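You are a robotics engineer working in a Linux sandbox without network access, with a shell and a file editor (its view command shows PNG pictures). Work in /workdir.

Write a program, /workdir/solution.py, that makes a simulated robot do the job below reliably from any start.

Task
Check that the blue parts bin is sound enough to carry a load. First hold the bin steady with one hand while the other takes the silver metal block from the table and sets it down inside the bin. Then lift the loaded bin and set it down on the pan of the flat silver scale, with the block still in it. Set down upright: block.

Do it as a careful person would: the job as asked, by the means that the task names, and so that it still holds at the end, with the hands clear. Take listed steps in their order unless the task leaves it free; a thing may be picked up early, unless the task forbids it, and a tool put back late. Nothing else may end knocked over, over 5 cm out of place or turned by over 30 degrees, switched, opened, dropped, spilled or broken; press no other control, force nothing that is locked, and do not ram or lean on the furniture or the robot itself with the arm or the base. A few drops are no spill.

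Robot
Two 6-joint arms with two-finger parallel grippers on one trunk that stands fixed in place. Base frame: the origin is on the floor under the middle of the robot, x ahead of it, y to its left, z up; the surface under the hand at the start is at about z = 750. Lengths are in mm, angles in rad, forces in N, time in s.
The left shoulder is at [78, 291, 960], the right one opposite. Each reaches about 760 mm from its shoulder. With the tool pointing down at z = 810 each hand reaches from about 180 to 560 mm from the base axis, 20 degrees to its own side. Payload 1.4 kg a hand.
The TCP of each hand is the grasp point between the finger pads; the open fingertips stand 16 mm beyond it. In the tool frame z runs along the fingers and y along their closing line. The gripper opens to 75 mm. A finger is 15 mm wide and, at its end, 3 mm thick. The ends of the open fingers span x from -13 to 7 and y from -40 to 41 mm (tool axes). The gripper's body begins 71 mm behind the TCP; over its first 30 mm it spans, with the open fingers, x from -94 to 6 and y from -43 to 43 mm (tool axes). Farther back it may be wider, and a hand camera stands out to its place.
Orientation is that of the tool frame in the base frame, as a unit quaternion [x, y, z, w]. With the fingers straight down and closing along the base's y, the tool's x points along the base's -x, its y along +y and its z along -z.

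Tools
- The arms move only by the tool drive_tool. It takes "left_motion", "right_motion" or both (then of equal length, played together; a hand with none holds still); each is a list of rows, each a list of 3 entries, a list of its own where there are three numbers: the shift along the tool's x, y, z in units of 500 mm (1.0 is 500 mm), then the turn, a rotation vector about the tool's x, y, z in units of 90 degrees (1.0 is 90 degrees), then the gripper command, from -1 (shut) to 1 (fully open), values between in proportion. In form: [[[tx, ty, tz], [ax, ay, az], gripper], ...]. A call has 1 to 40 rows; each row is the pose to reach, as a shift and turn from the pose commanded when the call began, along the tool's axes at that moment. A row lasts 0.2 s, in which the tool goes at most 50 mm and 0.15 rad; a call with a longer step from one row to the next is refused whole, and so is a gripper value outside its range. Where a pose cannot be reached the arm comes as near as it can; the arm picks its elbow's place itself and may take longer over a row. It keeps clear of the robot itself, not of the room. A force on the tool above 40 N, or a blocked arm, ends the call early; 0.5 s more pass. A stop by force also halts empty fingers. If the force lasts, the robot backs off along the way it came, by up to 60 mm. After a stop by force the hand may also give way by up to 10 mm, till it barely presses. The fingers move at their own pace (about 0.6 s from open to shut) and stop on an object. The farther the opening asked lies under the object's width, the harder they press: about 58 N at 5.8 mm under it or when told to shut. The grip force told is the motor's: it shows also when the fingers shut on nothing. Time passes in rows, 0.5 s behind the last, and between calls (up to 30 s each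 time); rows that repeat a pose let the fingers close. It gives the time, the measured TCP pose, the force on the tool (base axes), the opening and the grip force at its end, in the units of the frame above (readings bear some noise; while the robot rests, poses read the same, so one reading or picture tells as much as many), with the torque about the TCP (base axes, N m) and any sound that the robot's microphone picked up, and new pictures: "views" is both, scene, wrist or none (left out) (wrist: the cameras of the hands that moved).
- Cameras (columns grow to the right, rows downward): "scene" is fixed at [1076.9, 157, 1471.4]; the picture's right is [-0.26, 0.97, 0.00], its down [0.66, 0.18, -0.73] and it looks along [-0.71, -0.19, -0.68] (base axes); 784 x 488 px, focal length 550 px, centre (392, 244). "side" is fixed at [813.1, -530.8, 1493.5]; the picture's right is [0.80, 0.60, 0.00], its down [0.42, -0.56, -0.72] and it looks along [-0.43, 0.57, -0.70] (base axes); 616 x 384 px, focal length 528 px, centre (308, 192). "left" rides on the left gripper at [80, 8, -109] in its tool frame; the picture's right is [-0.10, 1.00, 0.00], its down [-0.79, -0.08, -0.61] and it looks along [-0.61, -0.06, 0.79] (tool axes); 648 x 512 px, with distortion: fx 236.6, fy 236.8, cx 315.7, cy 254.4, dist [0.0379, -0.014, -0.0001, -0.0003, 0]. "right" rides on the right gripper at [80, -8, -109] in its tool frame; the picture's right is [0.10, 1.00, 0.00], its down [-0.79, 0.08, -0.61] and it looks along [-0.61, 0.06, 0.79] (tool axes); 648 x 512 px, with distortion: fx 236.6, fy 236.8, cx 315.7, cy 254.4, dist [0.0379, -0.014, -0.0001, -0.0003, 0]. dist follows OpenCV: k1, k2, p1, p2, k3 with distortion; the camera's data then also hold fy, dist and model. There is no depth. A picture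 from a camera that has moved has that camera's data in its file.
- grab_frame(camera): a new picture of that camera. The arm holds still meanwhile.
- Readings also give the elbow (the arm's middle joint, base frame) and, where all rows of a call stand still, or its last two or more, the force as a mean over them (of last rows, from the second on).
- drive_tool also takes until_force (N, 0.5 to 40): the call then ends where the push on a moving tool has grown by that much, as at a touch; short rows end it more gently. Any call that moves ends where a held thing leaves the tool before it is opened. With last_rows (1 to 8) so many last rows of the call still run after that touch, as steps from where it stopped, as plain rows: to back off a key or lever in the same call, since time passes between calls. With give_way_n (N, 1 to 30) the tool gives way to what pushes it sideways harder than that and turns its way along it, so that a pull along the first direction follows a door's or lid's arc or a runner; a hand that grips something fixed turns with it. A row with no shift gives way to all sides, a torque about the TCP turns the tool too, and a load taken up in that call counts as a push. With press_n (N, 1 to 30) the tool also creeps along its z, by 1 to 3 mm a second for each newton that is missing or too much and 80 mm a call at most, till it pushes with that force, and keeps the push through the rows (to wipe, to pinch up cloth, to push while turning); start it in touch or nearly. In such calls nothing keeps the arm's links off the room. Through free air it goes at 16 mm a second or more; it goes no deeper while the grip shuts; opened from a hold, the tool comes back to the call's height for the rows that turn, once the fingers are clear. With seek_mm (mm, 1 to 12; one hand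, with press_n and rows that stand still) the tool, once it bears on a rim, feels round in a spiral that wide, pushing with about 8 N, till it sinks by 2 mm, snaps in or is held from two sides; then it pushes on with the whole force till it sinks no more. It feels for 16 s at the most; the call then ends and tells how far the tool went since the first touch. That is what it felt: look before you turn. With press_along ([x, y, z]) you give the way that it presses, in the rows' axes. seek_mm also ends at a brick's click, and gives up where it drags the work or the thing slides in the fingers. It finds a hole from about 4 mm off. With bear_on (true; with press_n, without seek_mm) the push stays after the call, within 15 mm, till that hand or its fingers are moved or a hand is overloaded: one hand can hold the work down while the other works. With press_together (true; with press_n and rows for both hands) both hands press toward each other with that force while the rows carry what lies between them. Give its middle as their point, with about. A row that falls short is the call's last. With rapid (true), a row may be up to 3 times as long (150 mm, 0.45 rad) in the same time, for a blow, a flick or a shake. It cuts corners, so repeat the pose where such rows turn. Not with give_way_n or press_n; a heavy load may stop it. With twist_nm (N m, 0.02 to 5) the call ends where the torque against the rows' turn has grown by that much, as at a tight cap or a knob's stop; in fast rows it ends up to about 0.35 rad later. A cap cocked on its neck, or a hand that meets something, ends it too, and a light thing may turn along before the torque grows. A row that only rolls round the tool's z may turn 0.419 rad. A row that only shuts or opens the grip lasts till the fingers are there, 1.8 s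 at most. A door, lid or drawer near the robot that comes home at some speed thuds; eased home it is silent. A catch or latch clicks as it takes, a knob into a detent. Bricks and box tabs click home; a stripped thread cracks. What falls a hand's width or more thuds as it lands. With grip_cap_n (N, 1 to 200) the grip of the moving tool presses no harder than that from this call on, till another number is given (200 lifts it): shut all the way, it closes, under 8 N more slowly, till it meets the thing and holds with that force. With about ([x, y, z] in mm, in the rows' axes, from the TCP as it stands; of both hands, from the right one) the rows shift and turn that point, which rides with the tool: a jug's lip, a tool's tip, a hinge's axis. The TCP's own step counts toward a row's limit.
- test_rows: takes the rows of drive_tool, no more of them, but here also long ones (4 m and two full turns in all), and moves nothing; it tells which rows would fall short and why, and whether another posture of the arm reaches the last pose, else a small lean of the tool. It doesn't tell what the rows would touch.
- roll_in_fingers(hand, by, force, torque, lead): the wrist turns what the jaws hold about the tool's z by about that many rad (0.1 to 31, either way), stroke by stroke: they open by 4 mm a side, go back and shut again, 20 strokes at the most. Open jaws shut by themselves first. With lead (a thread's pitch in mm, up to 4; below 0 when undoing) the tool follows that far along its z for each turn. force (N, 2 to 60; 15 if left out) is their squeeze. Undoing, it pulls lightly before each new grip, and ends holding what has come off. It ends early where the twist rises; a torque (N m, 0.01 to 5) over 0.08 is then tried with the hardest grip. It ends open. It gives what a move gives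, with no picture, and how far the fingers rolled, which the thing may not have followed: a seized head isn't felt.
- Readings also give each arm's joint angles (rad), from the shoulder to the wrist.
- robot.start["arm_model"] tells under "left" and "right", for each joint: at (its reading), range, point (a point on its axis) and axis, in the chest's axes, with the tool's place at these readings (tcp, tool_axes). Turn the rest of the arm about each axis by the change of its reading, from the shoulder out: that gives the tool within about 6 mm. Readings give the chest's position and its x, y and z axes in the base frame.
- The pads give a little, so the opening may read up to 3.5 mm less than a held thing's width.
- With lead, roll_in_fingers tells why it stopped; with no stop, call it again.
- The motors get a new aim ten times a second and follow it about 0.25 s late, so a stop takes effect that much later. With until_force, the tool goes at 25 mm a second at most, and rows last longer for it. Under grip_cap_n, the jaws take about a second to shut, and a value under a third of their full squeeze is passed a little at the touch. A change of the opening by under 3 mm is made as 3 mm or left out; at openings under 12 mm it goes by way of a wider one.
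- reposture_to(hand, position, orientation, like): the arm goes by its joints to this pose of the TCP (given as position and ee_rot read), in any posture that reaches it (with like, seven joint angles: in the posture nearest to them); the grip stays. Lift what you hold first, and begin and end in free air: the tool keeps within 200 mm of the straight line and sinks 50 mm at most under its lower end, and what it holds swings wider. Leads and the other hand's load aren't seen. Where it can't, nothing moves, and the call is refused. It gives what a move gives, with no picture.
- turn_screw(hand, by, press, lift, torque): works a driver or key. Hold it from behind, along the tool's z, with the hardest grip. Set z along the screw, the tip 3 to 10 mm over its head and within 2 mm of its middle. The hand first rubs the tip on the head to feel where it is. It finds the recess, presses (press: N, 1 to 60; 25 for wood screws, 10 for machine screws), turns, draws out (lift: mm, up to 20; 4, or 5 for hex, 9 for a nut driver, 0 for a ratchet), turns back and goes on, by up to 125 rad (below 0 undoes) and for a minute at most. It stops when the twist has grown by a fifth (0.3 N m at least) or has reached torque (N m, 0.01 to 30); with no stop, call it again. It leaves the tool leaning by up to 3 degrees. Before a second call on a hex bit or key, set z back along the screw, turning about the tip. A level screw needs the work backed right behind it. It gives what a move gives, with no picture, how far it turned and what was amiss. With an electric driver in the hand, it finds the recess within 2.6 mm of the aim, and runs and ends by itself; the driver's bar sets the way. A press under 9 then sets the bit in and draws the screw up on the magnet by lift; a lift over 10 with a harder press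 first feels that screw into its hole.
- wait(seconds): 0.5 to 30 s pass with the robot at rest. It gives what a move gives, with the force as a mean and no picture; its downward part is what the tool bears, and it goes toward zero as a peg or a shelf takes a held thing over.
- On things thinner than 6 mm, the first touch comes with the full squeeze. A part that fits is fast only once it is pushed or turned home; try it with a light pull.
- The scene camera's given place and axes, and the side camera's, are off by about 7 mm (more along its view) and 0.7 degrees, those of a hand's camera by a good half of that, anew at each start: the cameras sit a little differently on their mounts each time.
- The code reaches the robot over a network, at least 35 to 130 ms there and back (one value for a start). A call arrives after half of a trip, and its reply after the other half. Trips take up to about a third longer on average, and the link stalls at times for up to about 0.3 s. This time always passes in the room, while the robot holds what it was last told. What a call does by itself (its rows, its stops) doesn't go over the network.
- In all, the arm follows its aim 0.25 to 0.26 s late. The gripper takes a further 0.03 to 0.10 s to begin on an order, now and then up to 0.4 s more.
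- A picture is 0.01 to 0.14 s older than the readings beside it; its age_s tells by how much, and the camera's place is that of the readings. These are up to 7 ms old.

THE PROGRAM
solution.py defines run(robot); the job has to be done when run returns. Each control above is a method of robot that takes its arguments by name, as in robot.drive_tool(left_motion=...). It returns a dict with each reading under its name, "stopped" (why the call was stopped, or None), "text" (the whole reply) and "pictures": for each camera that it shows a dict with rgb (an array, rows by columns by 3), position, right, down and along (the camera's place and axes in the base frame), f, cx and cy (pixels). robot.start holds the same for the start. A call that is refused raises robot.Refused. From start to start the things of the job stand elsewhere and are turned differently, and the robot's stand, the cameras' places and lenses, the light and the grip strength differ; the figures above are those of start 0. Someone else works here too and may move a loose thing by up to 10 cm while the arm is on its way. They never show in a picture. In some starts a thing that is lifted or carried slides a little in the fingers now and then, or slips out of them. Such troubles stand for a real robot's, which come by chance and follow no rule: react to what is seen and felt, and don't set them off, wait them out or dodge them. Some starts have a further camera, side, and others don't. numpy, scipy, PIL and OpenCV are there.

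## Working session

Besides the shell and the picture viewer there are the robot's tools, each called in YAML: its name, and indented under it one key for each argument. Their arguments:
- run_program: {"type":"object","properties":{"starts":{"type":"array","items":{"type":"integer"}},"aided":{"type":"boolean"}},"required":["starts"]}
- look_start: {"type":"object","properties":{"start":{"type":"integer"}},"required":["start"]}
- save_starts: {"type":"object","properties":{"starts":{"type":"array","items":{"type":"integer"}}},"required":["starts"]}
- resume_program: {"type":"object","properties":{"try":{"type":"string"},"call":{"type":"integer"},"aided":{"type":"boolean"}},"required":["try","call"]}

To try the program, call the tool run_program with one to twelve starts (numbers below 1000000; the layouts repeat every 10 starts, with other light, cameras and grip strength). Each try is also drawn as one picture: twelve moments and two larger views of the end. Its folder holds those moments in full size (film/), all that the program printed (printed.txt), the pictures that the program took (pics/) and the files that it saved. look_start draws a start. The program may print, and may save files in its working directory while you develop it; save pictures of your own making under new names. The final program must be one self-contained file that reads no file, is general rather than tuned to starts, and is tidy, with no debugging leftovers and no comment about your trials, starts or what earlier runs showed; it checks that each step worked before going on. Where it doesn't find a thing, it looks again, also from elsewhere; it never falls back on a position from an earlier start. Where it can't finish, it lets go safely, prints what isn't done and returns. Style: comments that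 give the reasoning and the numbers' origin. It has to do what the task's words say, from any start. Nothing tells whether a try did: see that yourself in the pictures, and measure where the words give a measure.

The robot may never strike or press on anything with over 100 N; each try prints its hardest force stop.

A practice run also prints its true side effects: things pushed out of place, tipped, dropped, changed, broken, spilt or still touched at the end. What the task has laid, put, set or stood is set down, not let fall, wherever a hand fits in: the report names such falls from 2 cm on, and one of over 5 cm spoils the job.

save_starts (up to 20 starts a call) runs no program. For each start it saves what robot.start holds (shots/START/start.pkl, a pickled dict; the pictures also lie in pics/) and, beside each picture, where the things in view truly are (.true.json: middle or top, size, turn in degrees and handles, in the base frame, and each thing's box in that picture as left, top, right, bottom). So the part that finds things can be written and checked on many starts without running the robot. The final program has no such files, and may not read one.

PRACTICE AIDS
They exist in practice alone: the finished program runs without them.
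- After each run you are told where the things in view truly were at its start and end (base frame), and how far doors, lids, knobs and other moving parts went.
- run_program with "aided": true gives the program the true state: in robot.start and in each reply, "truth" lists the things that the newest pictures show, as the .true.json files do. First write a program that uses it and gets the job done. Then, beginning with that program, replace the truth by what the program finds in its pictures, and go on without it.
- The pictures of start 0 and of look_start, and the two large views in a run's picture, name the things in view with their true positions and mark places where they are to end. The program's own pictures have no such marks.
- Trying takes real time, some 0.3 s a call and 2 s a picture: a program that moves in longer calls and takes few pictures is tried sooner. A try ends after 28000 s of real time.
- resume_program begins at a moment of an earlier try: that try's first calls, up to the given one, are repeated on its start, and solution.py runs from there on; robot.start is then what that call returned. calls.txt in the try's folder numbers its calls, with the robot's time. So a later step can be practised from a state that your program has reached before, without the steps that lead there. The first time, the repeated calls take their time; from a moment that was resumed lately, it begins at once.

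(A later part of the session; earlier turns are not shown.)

```bash
cd /workdir && ls && wc -l src/*.py && cat build.sh
```

```text
__pycache__
build.sh
dev.py
devwrap.py
exp2.py
exp3.py
film.py
final_a.py
final_b.py
final_c.py
final_d.py
final_e.py
geo.py
kin_try.py
lib0.py
mkexp.py
mont.py
pics
pmap.py
rp.py
rp2.py
runs
shots
solution.py
src
src_v1
src_v10
src_v2
src_v3
src_v4
src_v5
src_v6
src_v7
src_v8
src_v9
start0
summ.py
t1.py
t10.py
t11.py
t12.py
t13.py
t14.py
t15.py
t15b.py
t16.py
t17.py
t18.py
t19.py
t2.py
t20.py
t21.py
t22.py
t23.py
t24.py
t25.py
t26.py
t27.py
t28.py
t29.py
t3.py
t30.py
t31.py
t32.py
t33.py
t34.py
t35.py
t36.py
t37.py
t38.py
t39.py
t4.py
t40.py
t41.py
t42.py
t43.py
t44.py
t45.py
t46.py
t47.py
t48.py
t49.py
t5.py
t50.py
t51.py
t52.py
t53.py
t54.py
t55.py
t56.py
t57.py
t58.py
t59.py
t6.py
t60.py
t61.py
t62.py
t63.py
t64.py
t65.py
t66.py
t67.py
t68.py
t69.py
t7.py
t70.py
t71.py
t72.py
t73.py
t74.py
t75.py
t76.py
t8.py
t9.py
tplan.py
tr.py
v
   146 src/a_head.py
   162 src/b_arm_model.py
   321 src/c_plan.py
   495 src/d_vision.py
   227 src/e_motion.py
   608 src/f_job.py
  1959 total
cd /workdir; cat src/a_head.py src/b_arm_model.py src/c_plan.py src/d_vision.py src/e_motion.py src/f_job.py "$@" > solution.py; python3 -m py_compile solution.py
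```

```bash
cd /workdir && sed -n 1,420p src/f_job.py
```

```text
# ---------------------------------------------------------------- the job

ROUNDS = 30        # an untroubled job takes three
MOST_TROUBLES = 8  # in a row, with no hand getting hold of anything
MOVED_REACH = 130  # someone may move a thing by 100 mm
FALL_REACH = 240   # and a dropped block may tumble about as far before that
TABLE_MIDDLE, TABLE_REACH = standing(460, -30, 0), 430  # this square takes in all that the arms can work at
LAID = np.zeros(3), turn([np.pi / 2, 0, 0])  # the block's frame within that of the lying shape
SURE = {"bin": 0.55, "scale": 0.7, "block": 0.6}  # scores beyond those of chance matches, also of several views
# Where a hand goes to look for a thing that is not found; its camera sees 250 mm around each.
SWEEP = [np.array([x, y, TABLE_Z]) for x, y in ((450, 0), (620, 150), (330, -250), (330, 250), (600, -220))]


class Job:
    """Works in rounds: look where everything is, then do the next step that this calls for."""

    def __init__(self, robot):
        self.link = Link(robot)
        self.arms = {hand: Arm(self.link, hand) for hand in OTHER}
        self.cameras = Cameras(self.link, self.arms)
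        self.bin = self.block = self.scale = None  # their poses as last known
        self.holder = None     # the arm that has the bin by its wall
        self.loaded = False    # whether the block was set down in the bin and still stands there
        self.bin_fell = False  # whether the bin has slipped and not been set down since
        self.top_known = True  # whether the block's +z is surely its top; not so after a fall
        self.troubles = 0      # since a hand last got hold of something
        self.failed = []       # (hand, tool pose) of the grips tried since then

    @property
    def free_arms(self):
        return [arm for arm in self.arms.values() if arm is not self.holder]

    def room(self, arm, block=False, is_bare=None):
        return Room(self.bin, self.block if block else None, self.arms[OTHER[arm.hand]].balls(), is_bare, self.failed)

    # ---- what is the case

    def inside_bin(self, places):
        return ground_distance(self.bin, places, BIN_FOOT - BLOCK[0] / 2) < 0

    def block_stands_in_bin(self):
        return is_upright(self.block) and self.inside_bin(self.block[0])

    def share_over_scale(self, bin_pose, margin=0):
        """The share of the bin's foot that is over the scale, or within margin of it."""
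        x, y = combinations(np.linspace(-1, 1, 9), np.linspace(-1, 1, 13))
        foot = to_world(bin_pose, np.c_[x, y, 0 * x] * np.r_[BIN_FOOT, 0])
        return (ground_distance(self.scale, foot, SCALE - SCALE_CORNER) < SCALE_CORNER + margin).mean()

    def bin_on_pan(self):
        """Whether the bin's middle is well within the pan, and its foot off the tare button."""
        off = np.abs(to_local(self.scale, self.bin[0]) - PAN)
        return off[:2].max() < 50 and tare_clearance(self.scale, self.bin[0][None], self.bin[1][None])[0] > 2

    def note(self, name, pose):
        """The bin, the block or the scale is now at this pose; a block in the bin has gone along with it."""
        if name == "bin" and self.block is not None and self.inside_bin(self.block[0]):
            self.block = compose(pose, compose(inverse(self.bin), self.block))
        setattr(self, name, pose)

    def rested(self, bin_pose):
        """The bin's pose, were it to stand level on the scale or on the table, whichever is more under it."""
        on_scale = self.share_over_scale(bin_pose) > 0.4
        return standing(*bin_pose[0][:2], yaw_of(bin_pose), TABLE_Z + SCALE_HEIGHT * on_scale)

    # ---- looking

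    def see_bin(self, arms):
        """Find the resting bin, near where it was first: with an end hidden it looks the same both ways round."""
        views, found = self.cameras.views(*arms), NOTHING
        if self.bin is not None:
            found = locate(BIN_SHAPE, views, self.bin, MOVED_REACH, 10, np.arange(-90, 90, 7.5))
        if found.score < 0.5:
            found = best_of([found, locate(BIN_SHAPE, views, TABLE_MIDDLE, TABLE_REACH, 10, np.arange(0, 360, 7.5))])
        return found

    def see_footing(self, arms):
        """Find the bin and, by the scale, its height and lean too: it may stand on the plate or on its edge."""
        found = self.see_bin(arms)
        if not found.score or self.scale is None or not self.share_over_scale(found.pose, margin=20):
            return found
        guesses = [standing(*found.pose[0][:2], yaw_of(found.pose), TABLE_Z + height) for height in (SCALE_HEIGHT, 0)]
        free = follow(BIN_SHAPE, found.views, guesses, spread(12, 5 * DEG))
        return free._replace(score=found.score) if free.score else found

    def see_scale(self, arms):
        """Find the scale. Under the bin it would seem to wander, so once known it moves only on clear signs."""
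        views = [view.behind(self.bin, TABLE_Z + SCALE_HEIGHT) for view in self.cameras.views(*arms)]
        if self.scale is None:
            found = locate(SCALE_SHAPE, views, TABLE_MIDDLE, TABLE_REACH, 10, np.arange(0, 180, 5))
            return found._replace(pose=display_first(found.views, found.pose)) if found.score else found
        fixed = views[:len(self.cameras.fixed)]
        gone = max(scale_uncovered(view, self.scale, self.bin) for view in fixed) > 0.03
        found = locate(SCALE_SHAPE, views if gone else fixed, self.scale, MOVED_REACH, 10, np.arange(-60, 61, 5))
        if gone or found.score >= SURE["scale"] and differ(found.pose, self.scale, 15, 5 * DEG):
            return found
        return Sighting(np.inf, self.scale, [])

    def match_block(self, views, lying, in_bin, middle, reach, expected=False):
        """Search the views for the block, lying or standing, in the bin or on the table, within reach of middle."""
        def on_table(places):
            reachable = np.min([np.linalg.norm(places - swivel, axis=1) for swivel in SWIVEL.values()], axis=0) < 700
            gaps = ground_distance(self.bin, places, BIN_FOOT), ground_distance(self.scale, places, SCALE)
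            return reachable & (np.min(gaps, axis=0) > 5)

        last = self.block or TABLE_MIDDLE
        long_way = last[1][:, 2 if is_lying(last) else 1]
        shape, half, turns = (LYING_SHAPE, BLOCK[0], 18) if lying else (BLOCK_SHAPE, BLOCK[2], 9)
        ground = self.bin[0][2] + BIN_FLOOR if in_bin else TABLE_Z
        found = locate(shape, [view.behind(self.bin, ground + 2 * half) for view in views],
                       standing(*middle[:2], np.arctan2(-long_way[0], long_way[1]), ground + half), reach, 6,
                       10 * np.arange(turns), self.inside_bin if in_bin else on_table, expected)
        if not found.score:
            return found
        # A better match is asked far from where it was, and for a change of state with no fall known.
        far = self.block is None or np.abs(found.pose[0] - last[0])[:2].max() > MOVED_REACH
        changed = self.top_known and (lying, in_bin) != (is_lying(last), self.inside_bin(last[0]))
        pose = same_way(compose(found.pose, LAID) if lying else found.pose, last)
        return Sighting(found.score - 0.15 * (far or changed), pose, found.views)

    def see_same_block(self, arms):
        """Find the block as it was, and about where it was."""
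        views, place = self.cameras.views(*arms), self.block[0]
        for view in views:
            view.expect_block(place)
        return self.match_block(views, is_lying(self.block), self.inside_bin(place), place, MOVED_REACH, expected=True)

    def see_block(self, arms):
        """Find the block near where it was, standing or lying, in the bin or on the table.

        Failing that it is sought all over the table, but standing only: many a bright edge passes for a lying block.
        """
        views, found = self.cameras.views(*arms), NOTHING
        if self.block is not None:
            regions = [(False, self.block[0], reach) for reach in (MOVED_REACH, FALL_REACH)]
            regions.append((True, self.bin[0], BIN_FOOT[1]))
            found = best_of(self.match_block(views, lying, *region) for lying in (False, True) for region in regions)
        if found.score >= SURE["block"]:
            return found
        return best_of([found, self.match_block(views, False, False, TABLE_MIDDLE[0], TABLE_REACH)])

    def make_out_block(self, arms):
        """Find the block. After a trouble, a hand checks from the sides what only one view shows:
        from one side, a lying block may pass for a standing one.
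        """
        found = self.see_block(arms)
        if len(found.views) != 1 or self.top_known and not self.troubles:
            return found
        place, views = found.pose[0], [self.cameras.view(found.views[0].camera)]
        sight = views[0].pose[0] - place
        for angle, arm in itertools.product(np.arctan2(sight[1], sight[0]) + np.array([90, -90]) * DEG, arms):
            if len(found.views) == 1 and self.look_at(arm, place, (yawed(angle)[:, 0] + UP) / np.sqrt(2)):
                views.append(self.cameras.view(arm.hand))
                self.park(arm)
                for view in views:
                    view.expect_block(place)
                matches = (self.match_block(views, lying, self.inside_bin(place), place, 60) for lying in (False, True))
                found = best_of([found, *matches])
        return found

    def look_at(self, arm, target, side):
        """Bring this hand's camera to see target from that side, if there is a way."""
        room = self.room(arm, block=True)
        for _, pose in plan_view(arm.hand, target, side, room):
            if plan_route(arm.hand, arm.pose, pose, room, FULL_OPENING):
                self.travel(arm, pose)
                return True
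        return False

    def seek(self, name, see):
        """Look for a thing till it is surely seen, if need be with each free hand from several places; else None."""
        found, looker = see(self.free_arms), None
        hints = [at_height(pose, TABLE_Z + BLOCK[2])[0] for pose in (getattr(self, name), found.pose) if pose]
        for target, arm in itertools.product(hints + SWEEP, self.free_arms):
            if found.score >= SURE[name]:
                break
            self.park(looker)
            looker = arm
            if self.look_at(arm, target, UP):
                found = see(self.free_arms)
        if found.score >= SURE[name]:
            self.note(name, self.cameras.adopt(found))
        self.park(looker)
        return found if found.score >= SURE[name] else None

    def find_top(self, found):
        """After a fall the block's ends look alike but for its label: look at face after face till that shows."""
        unread = [k for k, face in enumerate(long_faces(self.block)) if face[1][2, 1] > -0.5]
        looks = [(k, arm) for k in unread for arm in self.free_arms]
        while True:
            for view, k in itertools.product(found.views, list(unread)):
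                score = read_face(view, long_faces(found.pose)[k])
                if score is not None and abs(score) > 0.55:  # a label scores over 0.8, a bare face under 0.25
                    self.block = self.block if score > 0 else (self.block[0], self.block[1] @ END_OVER_END)
                    self.top_known = True
                    return
                if score is not None and k in unread:
                    unread.remove(k)
            looks = [look for look in looks if look[0] in unread]
            if not looks:
                # The label may be underneath: then the block is stood up the likelier way, and read again.
                self.top_known = not is_lying(self.block)
                return
            k, arm = looks.pop(0)
            place, axes = long_faces(self.block)[k]
            if self.look_at(arm, place, (axes[:, 1] + UP) / np.linalg.norm(axes[:, 1] + UP)):
                found = self.see_same_block([arm])
                self.park(arm)

    def survey(self):
        """Look where the three things are. Tells whether the bin stands level."""
        for name, see in (("bin", self.see_footing), ("scale", self.see_scale)):
            if not self.seek(name, see):
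                raise Trouble(f"the {name} is not to be seen")
        if lean_of(self.bin) > 3.2 * DEG and self.block is not None:  # 18 mm under one corner tip it by 3.9 degrees
            return False
        self.note("bin", self.rested(self.bin))
        before = self.block
        found = self.seek("block", self.make_out_block)
        if not found:
            if before is not None:  # it may have toppled, and lean on the bin or be hidden by it
                self.top_known = False
                self.make_room()
            raise Trouble("the block was not to be seen")
        if abs(self.block[1][:, 2] @ (UP if before is None else before[1][:, 2])) < 0.8:
            self.top_known = False
        if not self.top_known:
            self.find_top(found)
        self.loaded = self.loaded and self.block_stands_in_bin()
        return True

    def bare_test(self, *harmless):
        """A test of points on the table: are they seen to be bare now, or by a harmless thing (pose, half sizes)?"""
        views = self.cameras.views(*self.free_arms)

        def is_bare(points):
            off_scale = ground_distance(self.scale, points, SCALE) > 0  # in a glare its plate looks like the table
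            bare = shows_table(views, points) & off_scale
            for pose, half in harmless:
                bare |= box_distance(to_local(pose, points)[..., :len(half)], 0, half) < 25
            return bare

        return is_bare

    def watch_block(self, arm):
        """See how the block sits in the fingers: it may have turned about the pads, or slid down."""
        view = self.cameras.view(arm.hand)
        view.leeway = KNOWN  # only the block's place in the hand is in question
        guesses = [[shifted(arm.held_turned(angle * DEG), -drop * UP) for drop in (0, 10) for angle in angles]
                   for angles in ([0], [-12, 12])]
        straight, turned = (follow(BLOCK_SHAPE, [view], poses, spread(5, 3 * DEG)) for poses in guesses)
        # The fingers hide so many edges that a turned block may fit better by chance, by up to 0.1.
        found = turned if turned.score > straight.score + 0.12 else straight
        if found.score > 0.45:
            arm.grip = compose(inverse(found.pose), arm.pose)

    def watch_rim(self, arm):
        """Over the bin, see by its outline where the hand is: the new posture and the load have changed its error."""
        view = self.cameras.view(arm.hand)
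        view.hide(to_world(arm.held_pose, np.outer([-25, 0, 25], UP)), np.full(3, 30.0))
        found = follow(BIN_SHAPE, [view], [self.bin], KNOWN)
        if found.score > 0.6:  # false fits find about half of the edges at most
            block = compose(corrected(arm.read, found.views[0].error, arm.read[0]), inverse(arm.grip))
            arm.error = arm.error + np.r_[block[0] - arm.held_pose[0], 0, 0, 0]  # so few edges tell the turn poorly

    def watch_bin(self):
        """See how the carried bin hangs: the hand bends under it, and the wall may turn between the pads."""
        arm = self.holder
        guesses = [arm.held_turned(angle * DEG) for angle in (0, -12, 12)]
        found = follow(BIN_SHAPE, self.cameras.views(*self.free_arms), guesses, spread(12, 5 * DEG))
        if found.score > 0.45:
            arm.grip = compose(inverse(found.pose), arm.pose)
        self.note("bin", arm.held_pose)

    # ---- small steps

    def travel(self, arm, goal):
        route = plan_route(arm.hand, arm.pose, goal, self.room(arm, block=True), arm.asked_opening)
        if route is None:
            raise Trouble(f"the {arm.hand} hand has no free way")
        for pose in route:
            arm.move(pose, FREE)

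    def park(self, arm):
        if arm is not None and differ(arm.pose, PARK[arm.hand], 40, 10 * DEG):
            arm.asked_opening = FULL_OPENING
            self.travel(arm, PARK[arm.hand])
            arm.set_aim(arm.aim)

    def approach(self, arm, name, grip, opening):
        """Bring the tool to this pose on the bin or the block. The hand looks twice on its way, and goes by that."""
        middle, rises = (BIN_HEIGHT / 2 * UP, (130, WALL_RISE)) if name == "bin" else (0, (130, 55))
        thing, arm.asked_opening, seen = getattr(self, name), opening, False
        self.failed.append((arm.hand, compose(thing, grip)))  # till it has worked
        if name == "block" and self.inside_bin(thing[0]):
            rises = (190, 130)  # still over the rim
        for rise, next_rise in zip(rises, (rises[1], 0)):
            room = self.room(arm, block=name == "bin")
            look = plan_look(arm.hand, compose(thing, grip), thing[0] + middle, rise, next_rise, room, opening)
            if rise == rises[0]:
                self.travel(arm, look)
            else:
                arm.move(look, CAREFUL)
            found, before = self.see_bin([arm]) if name == "bin" else self.see_same_block([arm]), thing
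            if not found.score:
                raise Trouble(f"the {name} is out of sight")
            seen = seen or any(view.camera == arm.hand for view in found.views)
            thing = self.cameras.adopt(found)
            self.note(name, thing)
            if differ(thing, before, 30, 12 * DEG):
                self.failed.pop()  # no fault of the grip
                raise Trouble(f"the {name} is not where it was")
            look = compose(thing, compose(inverse(before), look))
        if not seen:
            raise Trouble(f"the {arm.hand} hand does not see the {name}")
        tool = compose(thing, grip)
        if gap(arm.pose, look)[0] > 8:
            arm.move(look, GENTLE)
        arm.move(tool, GENTLE)
        # The hand's height is the least sure: its body may come to rest on the bin's rim, or a fingertip on the table.
        # Pressing on would only drag things. A finger that has landed on top of the thing is 30 mm short.
        short = arm.pose[0][2] - tool[0][2]
        tool = shifted(tool, max(short - 3, 0) * UP)
        if short < 18:
            arm.settle(tool, (4.5, 2 * DEG), tries=2)
        if short >= 18 or differ(arm.pose, tool, 15, 8 * DEG):
            raise Trouble(f"something keeps the {arm.hand} hand from the {name}")

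    def take(self, arm, name, grip, opening, widths):
        """Grip the bin or the block, and check that the fingers end between these widths."""
        self.approach(arm, name, grip, opening)
        grip = compose(inverse(getattr(self, name)), arm.pose)
        arm.set_opening(0)
        if not widths[0] < arm.opening < widths[1]:
            arm.set_opening(opening)
            raise Trouble(f"the {arm.hand} hand did not get hold of the {name}")
        arm.grip, self.troubles, self.failed = grip, 0, []

    def bring(self, arm, pose, speed, within=(6, 2 * DEG)):
        """Take the held thing to a pose, making up for the arm's sag.

        Under the bin, friction holds the arm up to 20 mm high or low, by the way its joints
        turn. So the bin goes in steps of 15 mm, each of which makes up for the last.
        """
        count = int(way_length(arm.held_pose, pose) / 15) + 1 if arm is self.holder else 1
        for step in zip(*between(arm.held_pose, pose, np.arange(1, count + 1) / count)):
            arm.move(compose(step, arm.grip), speed, lead=True)
        arm.settle(compose(pose, arm.grip), within)

    def set_down(self, arm, pose, leeway=15):
        """Lower the held thing from just over a pose till it rests there, at most leeway higher."""
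        origin, arm.refuge = arm.refuge, pose  # should anything go wrong from here on, this is the nearest place
        arm.drive(arm.aim_for(compose(pose, arm.grip), lead=True), GENTLE / 2)
        # Now the lead that bore the weight is given up. The aim ends 10 mm too low, more than
        # the height can be wrong by; so soft an arm presses with a few newtons then.
        arm.move(compose(shifted(pose, -10 * UP), arm.grip), GENTLE)
        if arm.held_pose[0][2] > pose[0][2] + leeway:
            arm.refuge = origin
            raise Trouble(f"what the {arm.hand} hand holds does not get down to its place")
        arm.refuge = None
        self.note("bin" if arm is self.holder else "block", pose)

    def let_go(self, arm):
        """Open the fingers if they are on something, rise till they are over the bin's rim, and park."""
        arm.grip = arm.refuge = None
        if arm is self.holder:
            self.holder = None
        if arm.asked_opening == 0 and arm.opening > 1:
            arm.set_opening(WALL_OPENING if arm.opening < BLOCK[0] else LOOSE_OPENING)
        clear = (TABLE_Z if self.bin is None else self.bin[0][2]) + BIN_HEIGHT - WALL_DEPTH + WALL_RISE
        if arm.pose[0][2] < clear:
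            arm.move(at_height(arm.pose, clear), CAREFUL)
        self.park(arm)

    # ---- large steps

    def hold_bin(self, hand, grip):
        arm = self.arms[hand]
        if self.holder is not None:
            self.let_go(self.holder)
        self.park(self.arms[OTHER[hand]])
        self.take(arm, "bin", grip, WALL_OPENING, (1.5, 5.5))
        self.holder = arm
        # Shutting may have drawn the bin to the fingers by some mm.
        self.note("bin", self.cameras.adopt(self.see_bin(self.free_arms)) or self.bin)
        arm.grip = compose(inverse(self.bin), arm.pose)

    def hold_for_carrying(self):
        """Keep the grip on the bin if it reaches the pan, else take one that does."""
        arm = self.holder
        if arm is not None and np.isfinite(plan_goal(arm.hand, arm.grip, self.bin, self.scale)[0]):
            return
        hand, grip = plan_carry(self.bin, self.block, self.scale, self.failed)
        if hand is None:
            raise Trouble("no grip carries the bin to the pan")
        self.hold_bin(hand, grip)

    def move_block(self, arm, hold, spot):
        """Take the block by this hold and set it down at spot."""
        self.take(arm, "block", hold, BLOCK_OPENING, (32, 40))
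        arm.refuge = self.block
        for pose in block_way(self.block, spot, self.bin):
            self.bring(arm, pose, CAREFUL)
            self.watch_block(arm)
        if self.inside_bin(spot[0]):
            self.watch_rim(arm)
            arm.settle(compose(pose, arm.grip), (6, 3 * DEG))
        tool = compose(spot, arm.grip)
        if np.min(self.room(arm).check_lift(arm.hand, tool[0][None], tool[1][None], LOOSE_OPENING, 60)) < 0:
            raise Trouble("the block has slid too far in the fingers")
        if self.holder is not None and self.holder.has_lost_it:
            raise Trouble("the bin is no longer held")
        self.bring(arm, shifted(spot, 14 * UP), CAREFUL, (6, 1.5 * DEG))
        self.set_down(arm, spot)
        self.loaded = self.block_stands_in_bin()
        self.let_go(arm)

    def load_block(self):
```

```bash
cd /workdir && sed -n 420,610p src/f_job.py
```

```text
    def load_block(self):
        """The next step towards a block that stands in the bin."""
        held_before = self.holder is not None
        if not held_before:
            _, hand, grip = plan_hold(self.bin, self.block, self.scale, self.failed)
            if hand is not None:
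                self.hold_bin(hand, grip)
        if self.holder is not None:
            arm, = self.free_arms
            _, hold, spot = plan_loading(arm.hand, self.block, self.bin, self.holder.grip, self.room(arm))
            if hold is not None:
                return self.move_block(arm, hold, spot)
        if held_before and plan_hold(self.bin, self.block, self.scale, self.failed)[0] < DETOUR_COST:
            self.let_go(self.holder)  # another grip on the bin will do
        elif not self.clear_block():
            if not self.block_stands_in_bin():
                return self.make_room()
            print("The block fell into the bin and stands there; no hand fits in to set it down anew.")
            self.loaded = True

    def clear_block(self):
        """Take a block that is not upright, or can't be loaded from there, to a better place; False if no hand can."""
        for arm in self.free_arms:
            self.park(arm)
        is_bare = self.bare_test((self.block, BLOCK + 5))
        if self.wipe_block(is_bare):
            return True
        loader = loader_for(self.scale)
        plans = [(*plan_clearing(arm.hand, loader, self.block, self.bin, self.room(arm, is_bare=is_bare)), arm)
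                 for arm in self.free_arms]
        _, hold, spot, arm = min(plans, key=lambda plan: plan[0])
        if hold is not None and (not is_upright(self.block) or gap(spot, self.block)[0] > 45):
            self.move_block(arm, hold, spot)
            return True
        if self.holder is None:
            return False
        self.let_go(self.holder)
        return self.clear_block()

    def wipe_block(self, is_bare):
        """Draw out a block that lies so near the trunk that a finger hardly fits behind it. Tells whether it did."""
        rooms = {arm: self.room(arm, is_bare=is_bare) for arm in self.free_arms}
        picks = [cost for arm in rooms for cost, _ in plan_picks(arm.hand, self.block, self.room(arm))]
        cramped = box_distance(self.block[0], *TRUNK_BOXES[0]) < 75 and min(picks, default=np.inf) > 3
        if not (cramped and is_lying(self.block)):
            return False
        cost, touch, stroke, arm = min(((*plan_wipe(arm.hand, self.block, room), arm) for arm, room in rooms.items()),
                                       key=lambda plan: plan[0])
        if not np.isfinite(cost):
            return False
        self.approach(arm, "block", touch, 0)
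        before = self.block
        arm.wipe(stroke, 10)  # a few times the block's weight, so that the fingertips take it along
        self.let_go(arm)
        if not self.seek("block", self.see_block) or not differ(self.block, before, 15, 20 * DEG):
            raise Trouble("the block did not come out from beside the trunk")
        return True

    def make_room(self):
        """Carry the bin to where it is less in the way of the block, or easier to load."""
        grips = [(cost + 2, hand, grip) for hand in OTHER
                 for cost, grip in plan_grips(hand, self.bin, self.block, self.failed)]
        if self.holder is not None:
            grips.append((0, self.holder.hand, self.holder.grip))
        hand, grip, goal = plan_shift(grips, self.bin, self.block, self.scale, self.bare_test((self.bin, BIN_TOP - 10)))
        if goal is None:
            raise Trouble("the block is out of reach or sight, and there is no better place for the bin")
        if self.holder is None or grip is not self.holder.grip:
            self.hold_bin(hand, grip)
        self.carry_bin(lambda: goal)

    def pan_goal(self):
        """Where the held bin is to go; the scale is looked at again, as it may have been moved."""
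        found = self.see_scale(self.free_arms)
        if found.score < SURE["scale"]:
            raise Trouble("the scale is not where it was")
        self.scale = found.pose
        cost, goal = plan_goal(self.holder.hand, self.holder.grip, self.bin, self.scale)
        if not np.isfinite(cost):
            raise Trouble("the pan is out of reach by this grip")
        return goal

    def carry_bin(self, goal_of):
        """Lift the held bin, carry it level and set it down at goal_of(), which is asked anew on the way."""
        arm, height = self.holder, TABLE_Z + CARRY_HEIGHT
        is_bare = self.bare_test((self.bin, BIN_TOP), (self.scale, SCALE))
        arm.refuge, here = self.bin, at_height(self.rested(self.bin), height)
        self.bring(arm, here, GENTLE)
        for _ in range(12):
            self.watch_bin()
            goal = goal_of()
            distance, angle = gap(here, at_height(goal, height))
            if distance < 12 and angle < 8 * DEG:
                break
            if gap(self.bin, here)[1] > 4 * DEG:
                self.bring(arm, here, GENTLE, (8, 2 * DEG))
            here = plan_leg(arm.hand, arm.grip, here, goal, self.scale, is_bare)
            self.bring(arm, here, CAREFUL)
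        for rise in (CARRY_HEIGHT - SCALE_HEIGHT - 10, 14, 14):
            self.bring(arm, shifted(goal, rise * UP), GENTLE, (4, 1.2 * DEG))
            self.watch_bin()
            if not differ(self.bin, shifted(goal, 14 * UP), 8, 2.5 * DEG):
                break
        self.set_down(arm, goal)
        self.bin_fell = False
        self.let_go(arm)

    def step(self):
        """Do what is due next. Tells whether the job was found done."""
        level = self.survey()
        if self.loaded and level and self.bin_on_pan() and self.holder is None and not self.bin_fell:
            return True
        if self.loaded:
            self.hold_for_carrying()
            self.carry_bin(self.pan_goal)
        elif level and self.bin[0][2] == TABLE_Z:
            self.load_block()
        else:  # on the scale only one hand would reach it
            self.make_room()
        return False

    # ---- after a trouble

    def note_slip(self, arm):
        """What slipped out is to be looked for under the hand."""
        if arm is self.holder:
            self.note("bin", self.rested(arm.held_pose))
            self.bin_fell = True
        else:
            self.block, self.top_known, self.loaded = arm.held_pose, False, False
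        arm.grip = arm.refuge = None

    def put_back(self, arm, right_here):
        """Set the held thing down where it was taken from, or right under where it is."""
        ends = arm.held_pose, arm.refuge
        if arm is self.holder:
            way = [at_height(pose, TABLE_Z + CARRY_HEIGHT) for pose in ends]
        else:
            way = block_way(*ends, self.bin)
        spot = arm.refuge
        if right_here or gap(*way)[0] < 30:
            way, spot = [], (np.r_[way[0][0][:2], spot[0][2]], spot[1])
        for pose in way:
            self.bring(arm, pose, GENTLE)
        if arm.held_pose[0][2] > spot[0][2] + 14:
            self.bring(arm, shifted(spot, 14 * UP), GENTLE)
        self.set_down(arm, spot, leeway=50 if right_here else 15)

    def regroup(self, keep_hold):
        """Put back what is still in the air and clear the hands; one that only steadies the bin may stay."""
        for attempt in range(5):
            try:
                for arm in sorted(self.arms.values(), key=lambda arm: arm is self.holder):
                    if arm.has_lost_it:
                        self.note_slip(arm)
                    if arm.refuge is not None:
                        self.put_back(arm, right_here=attempt > 1)
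                    elif keep_hold and arm is self.holder and arm.grip is not None:
                        continue
                    self.let_go(arm)
                return
            except Trouble as trouble:
                print(f"While clearing the hands: {trouble}.")

    def finish(self):
        """Tells whether the job got done."""
        for _ in range(ROUNDS):
            try:
                if self.step():
                    return True
            except Exception as trouble:  # nor must a computation that fails on some picture leave things in the air
                print(f"Trouble: {trouble}.")
                self.regroup(keep_hold=True)
                self.troubles += 1
                self.cameras.forget(fixed_too=self.troubles > 1)
                if self.troubles >= MOST_TROUBLES or any(arm.refuge for arm in self.arms.values()):
                    break
        self.regroup(keep_hold=False)
        return False


def run(robot):
    job = Job(robot)
    if job.finish():
        print("Done: the bin stands on the scale's pan with the block upright in it.")
    elif job.loaded:
        print("Not done: the block stands in the bin, but the bin is not on the scale's pan.")
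    else:
        print("Not done: the block does not stand in the bin, and the loaded bin is not on the scale's pan.")
```

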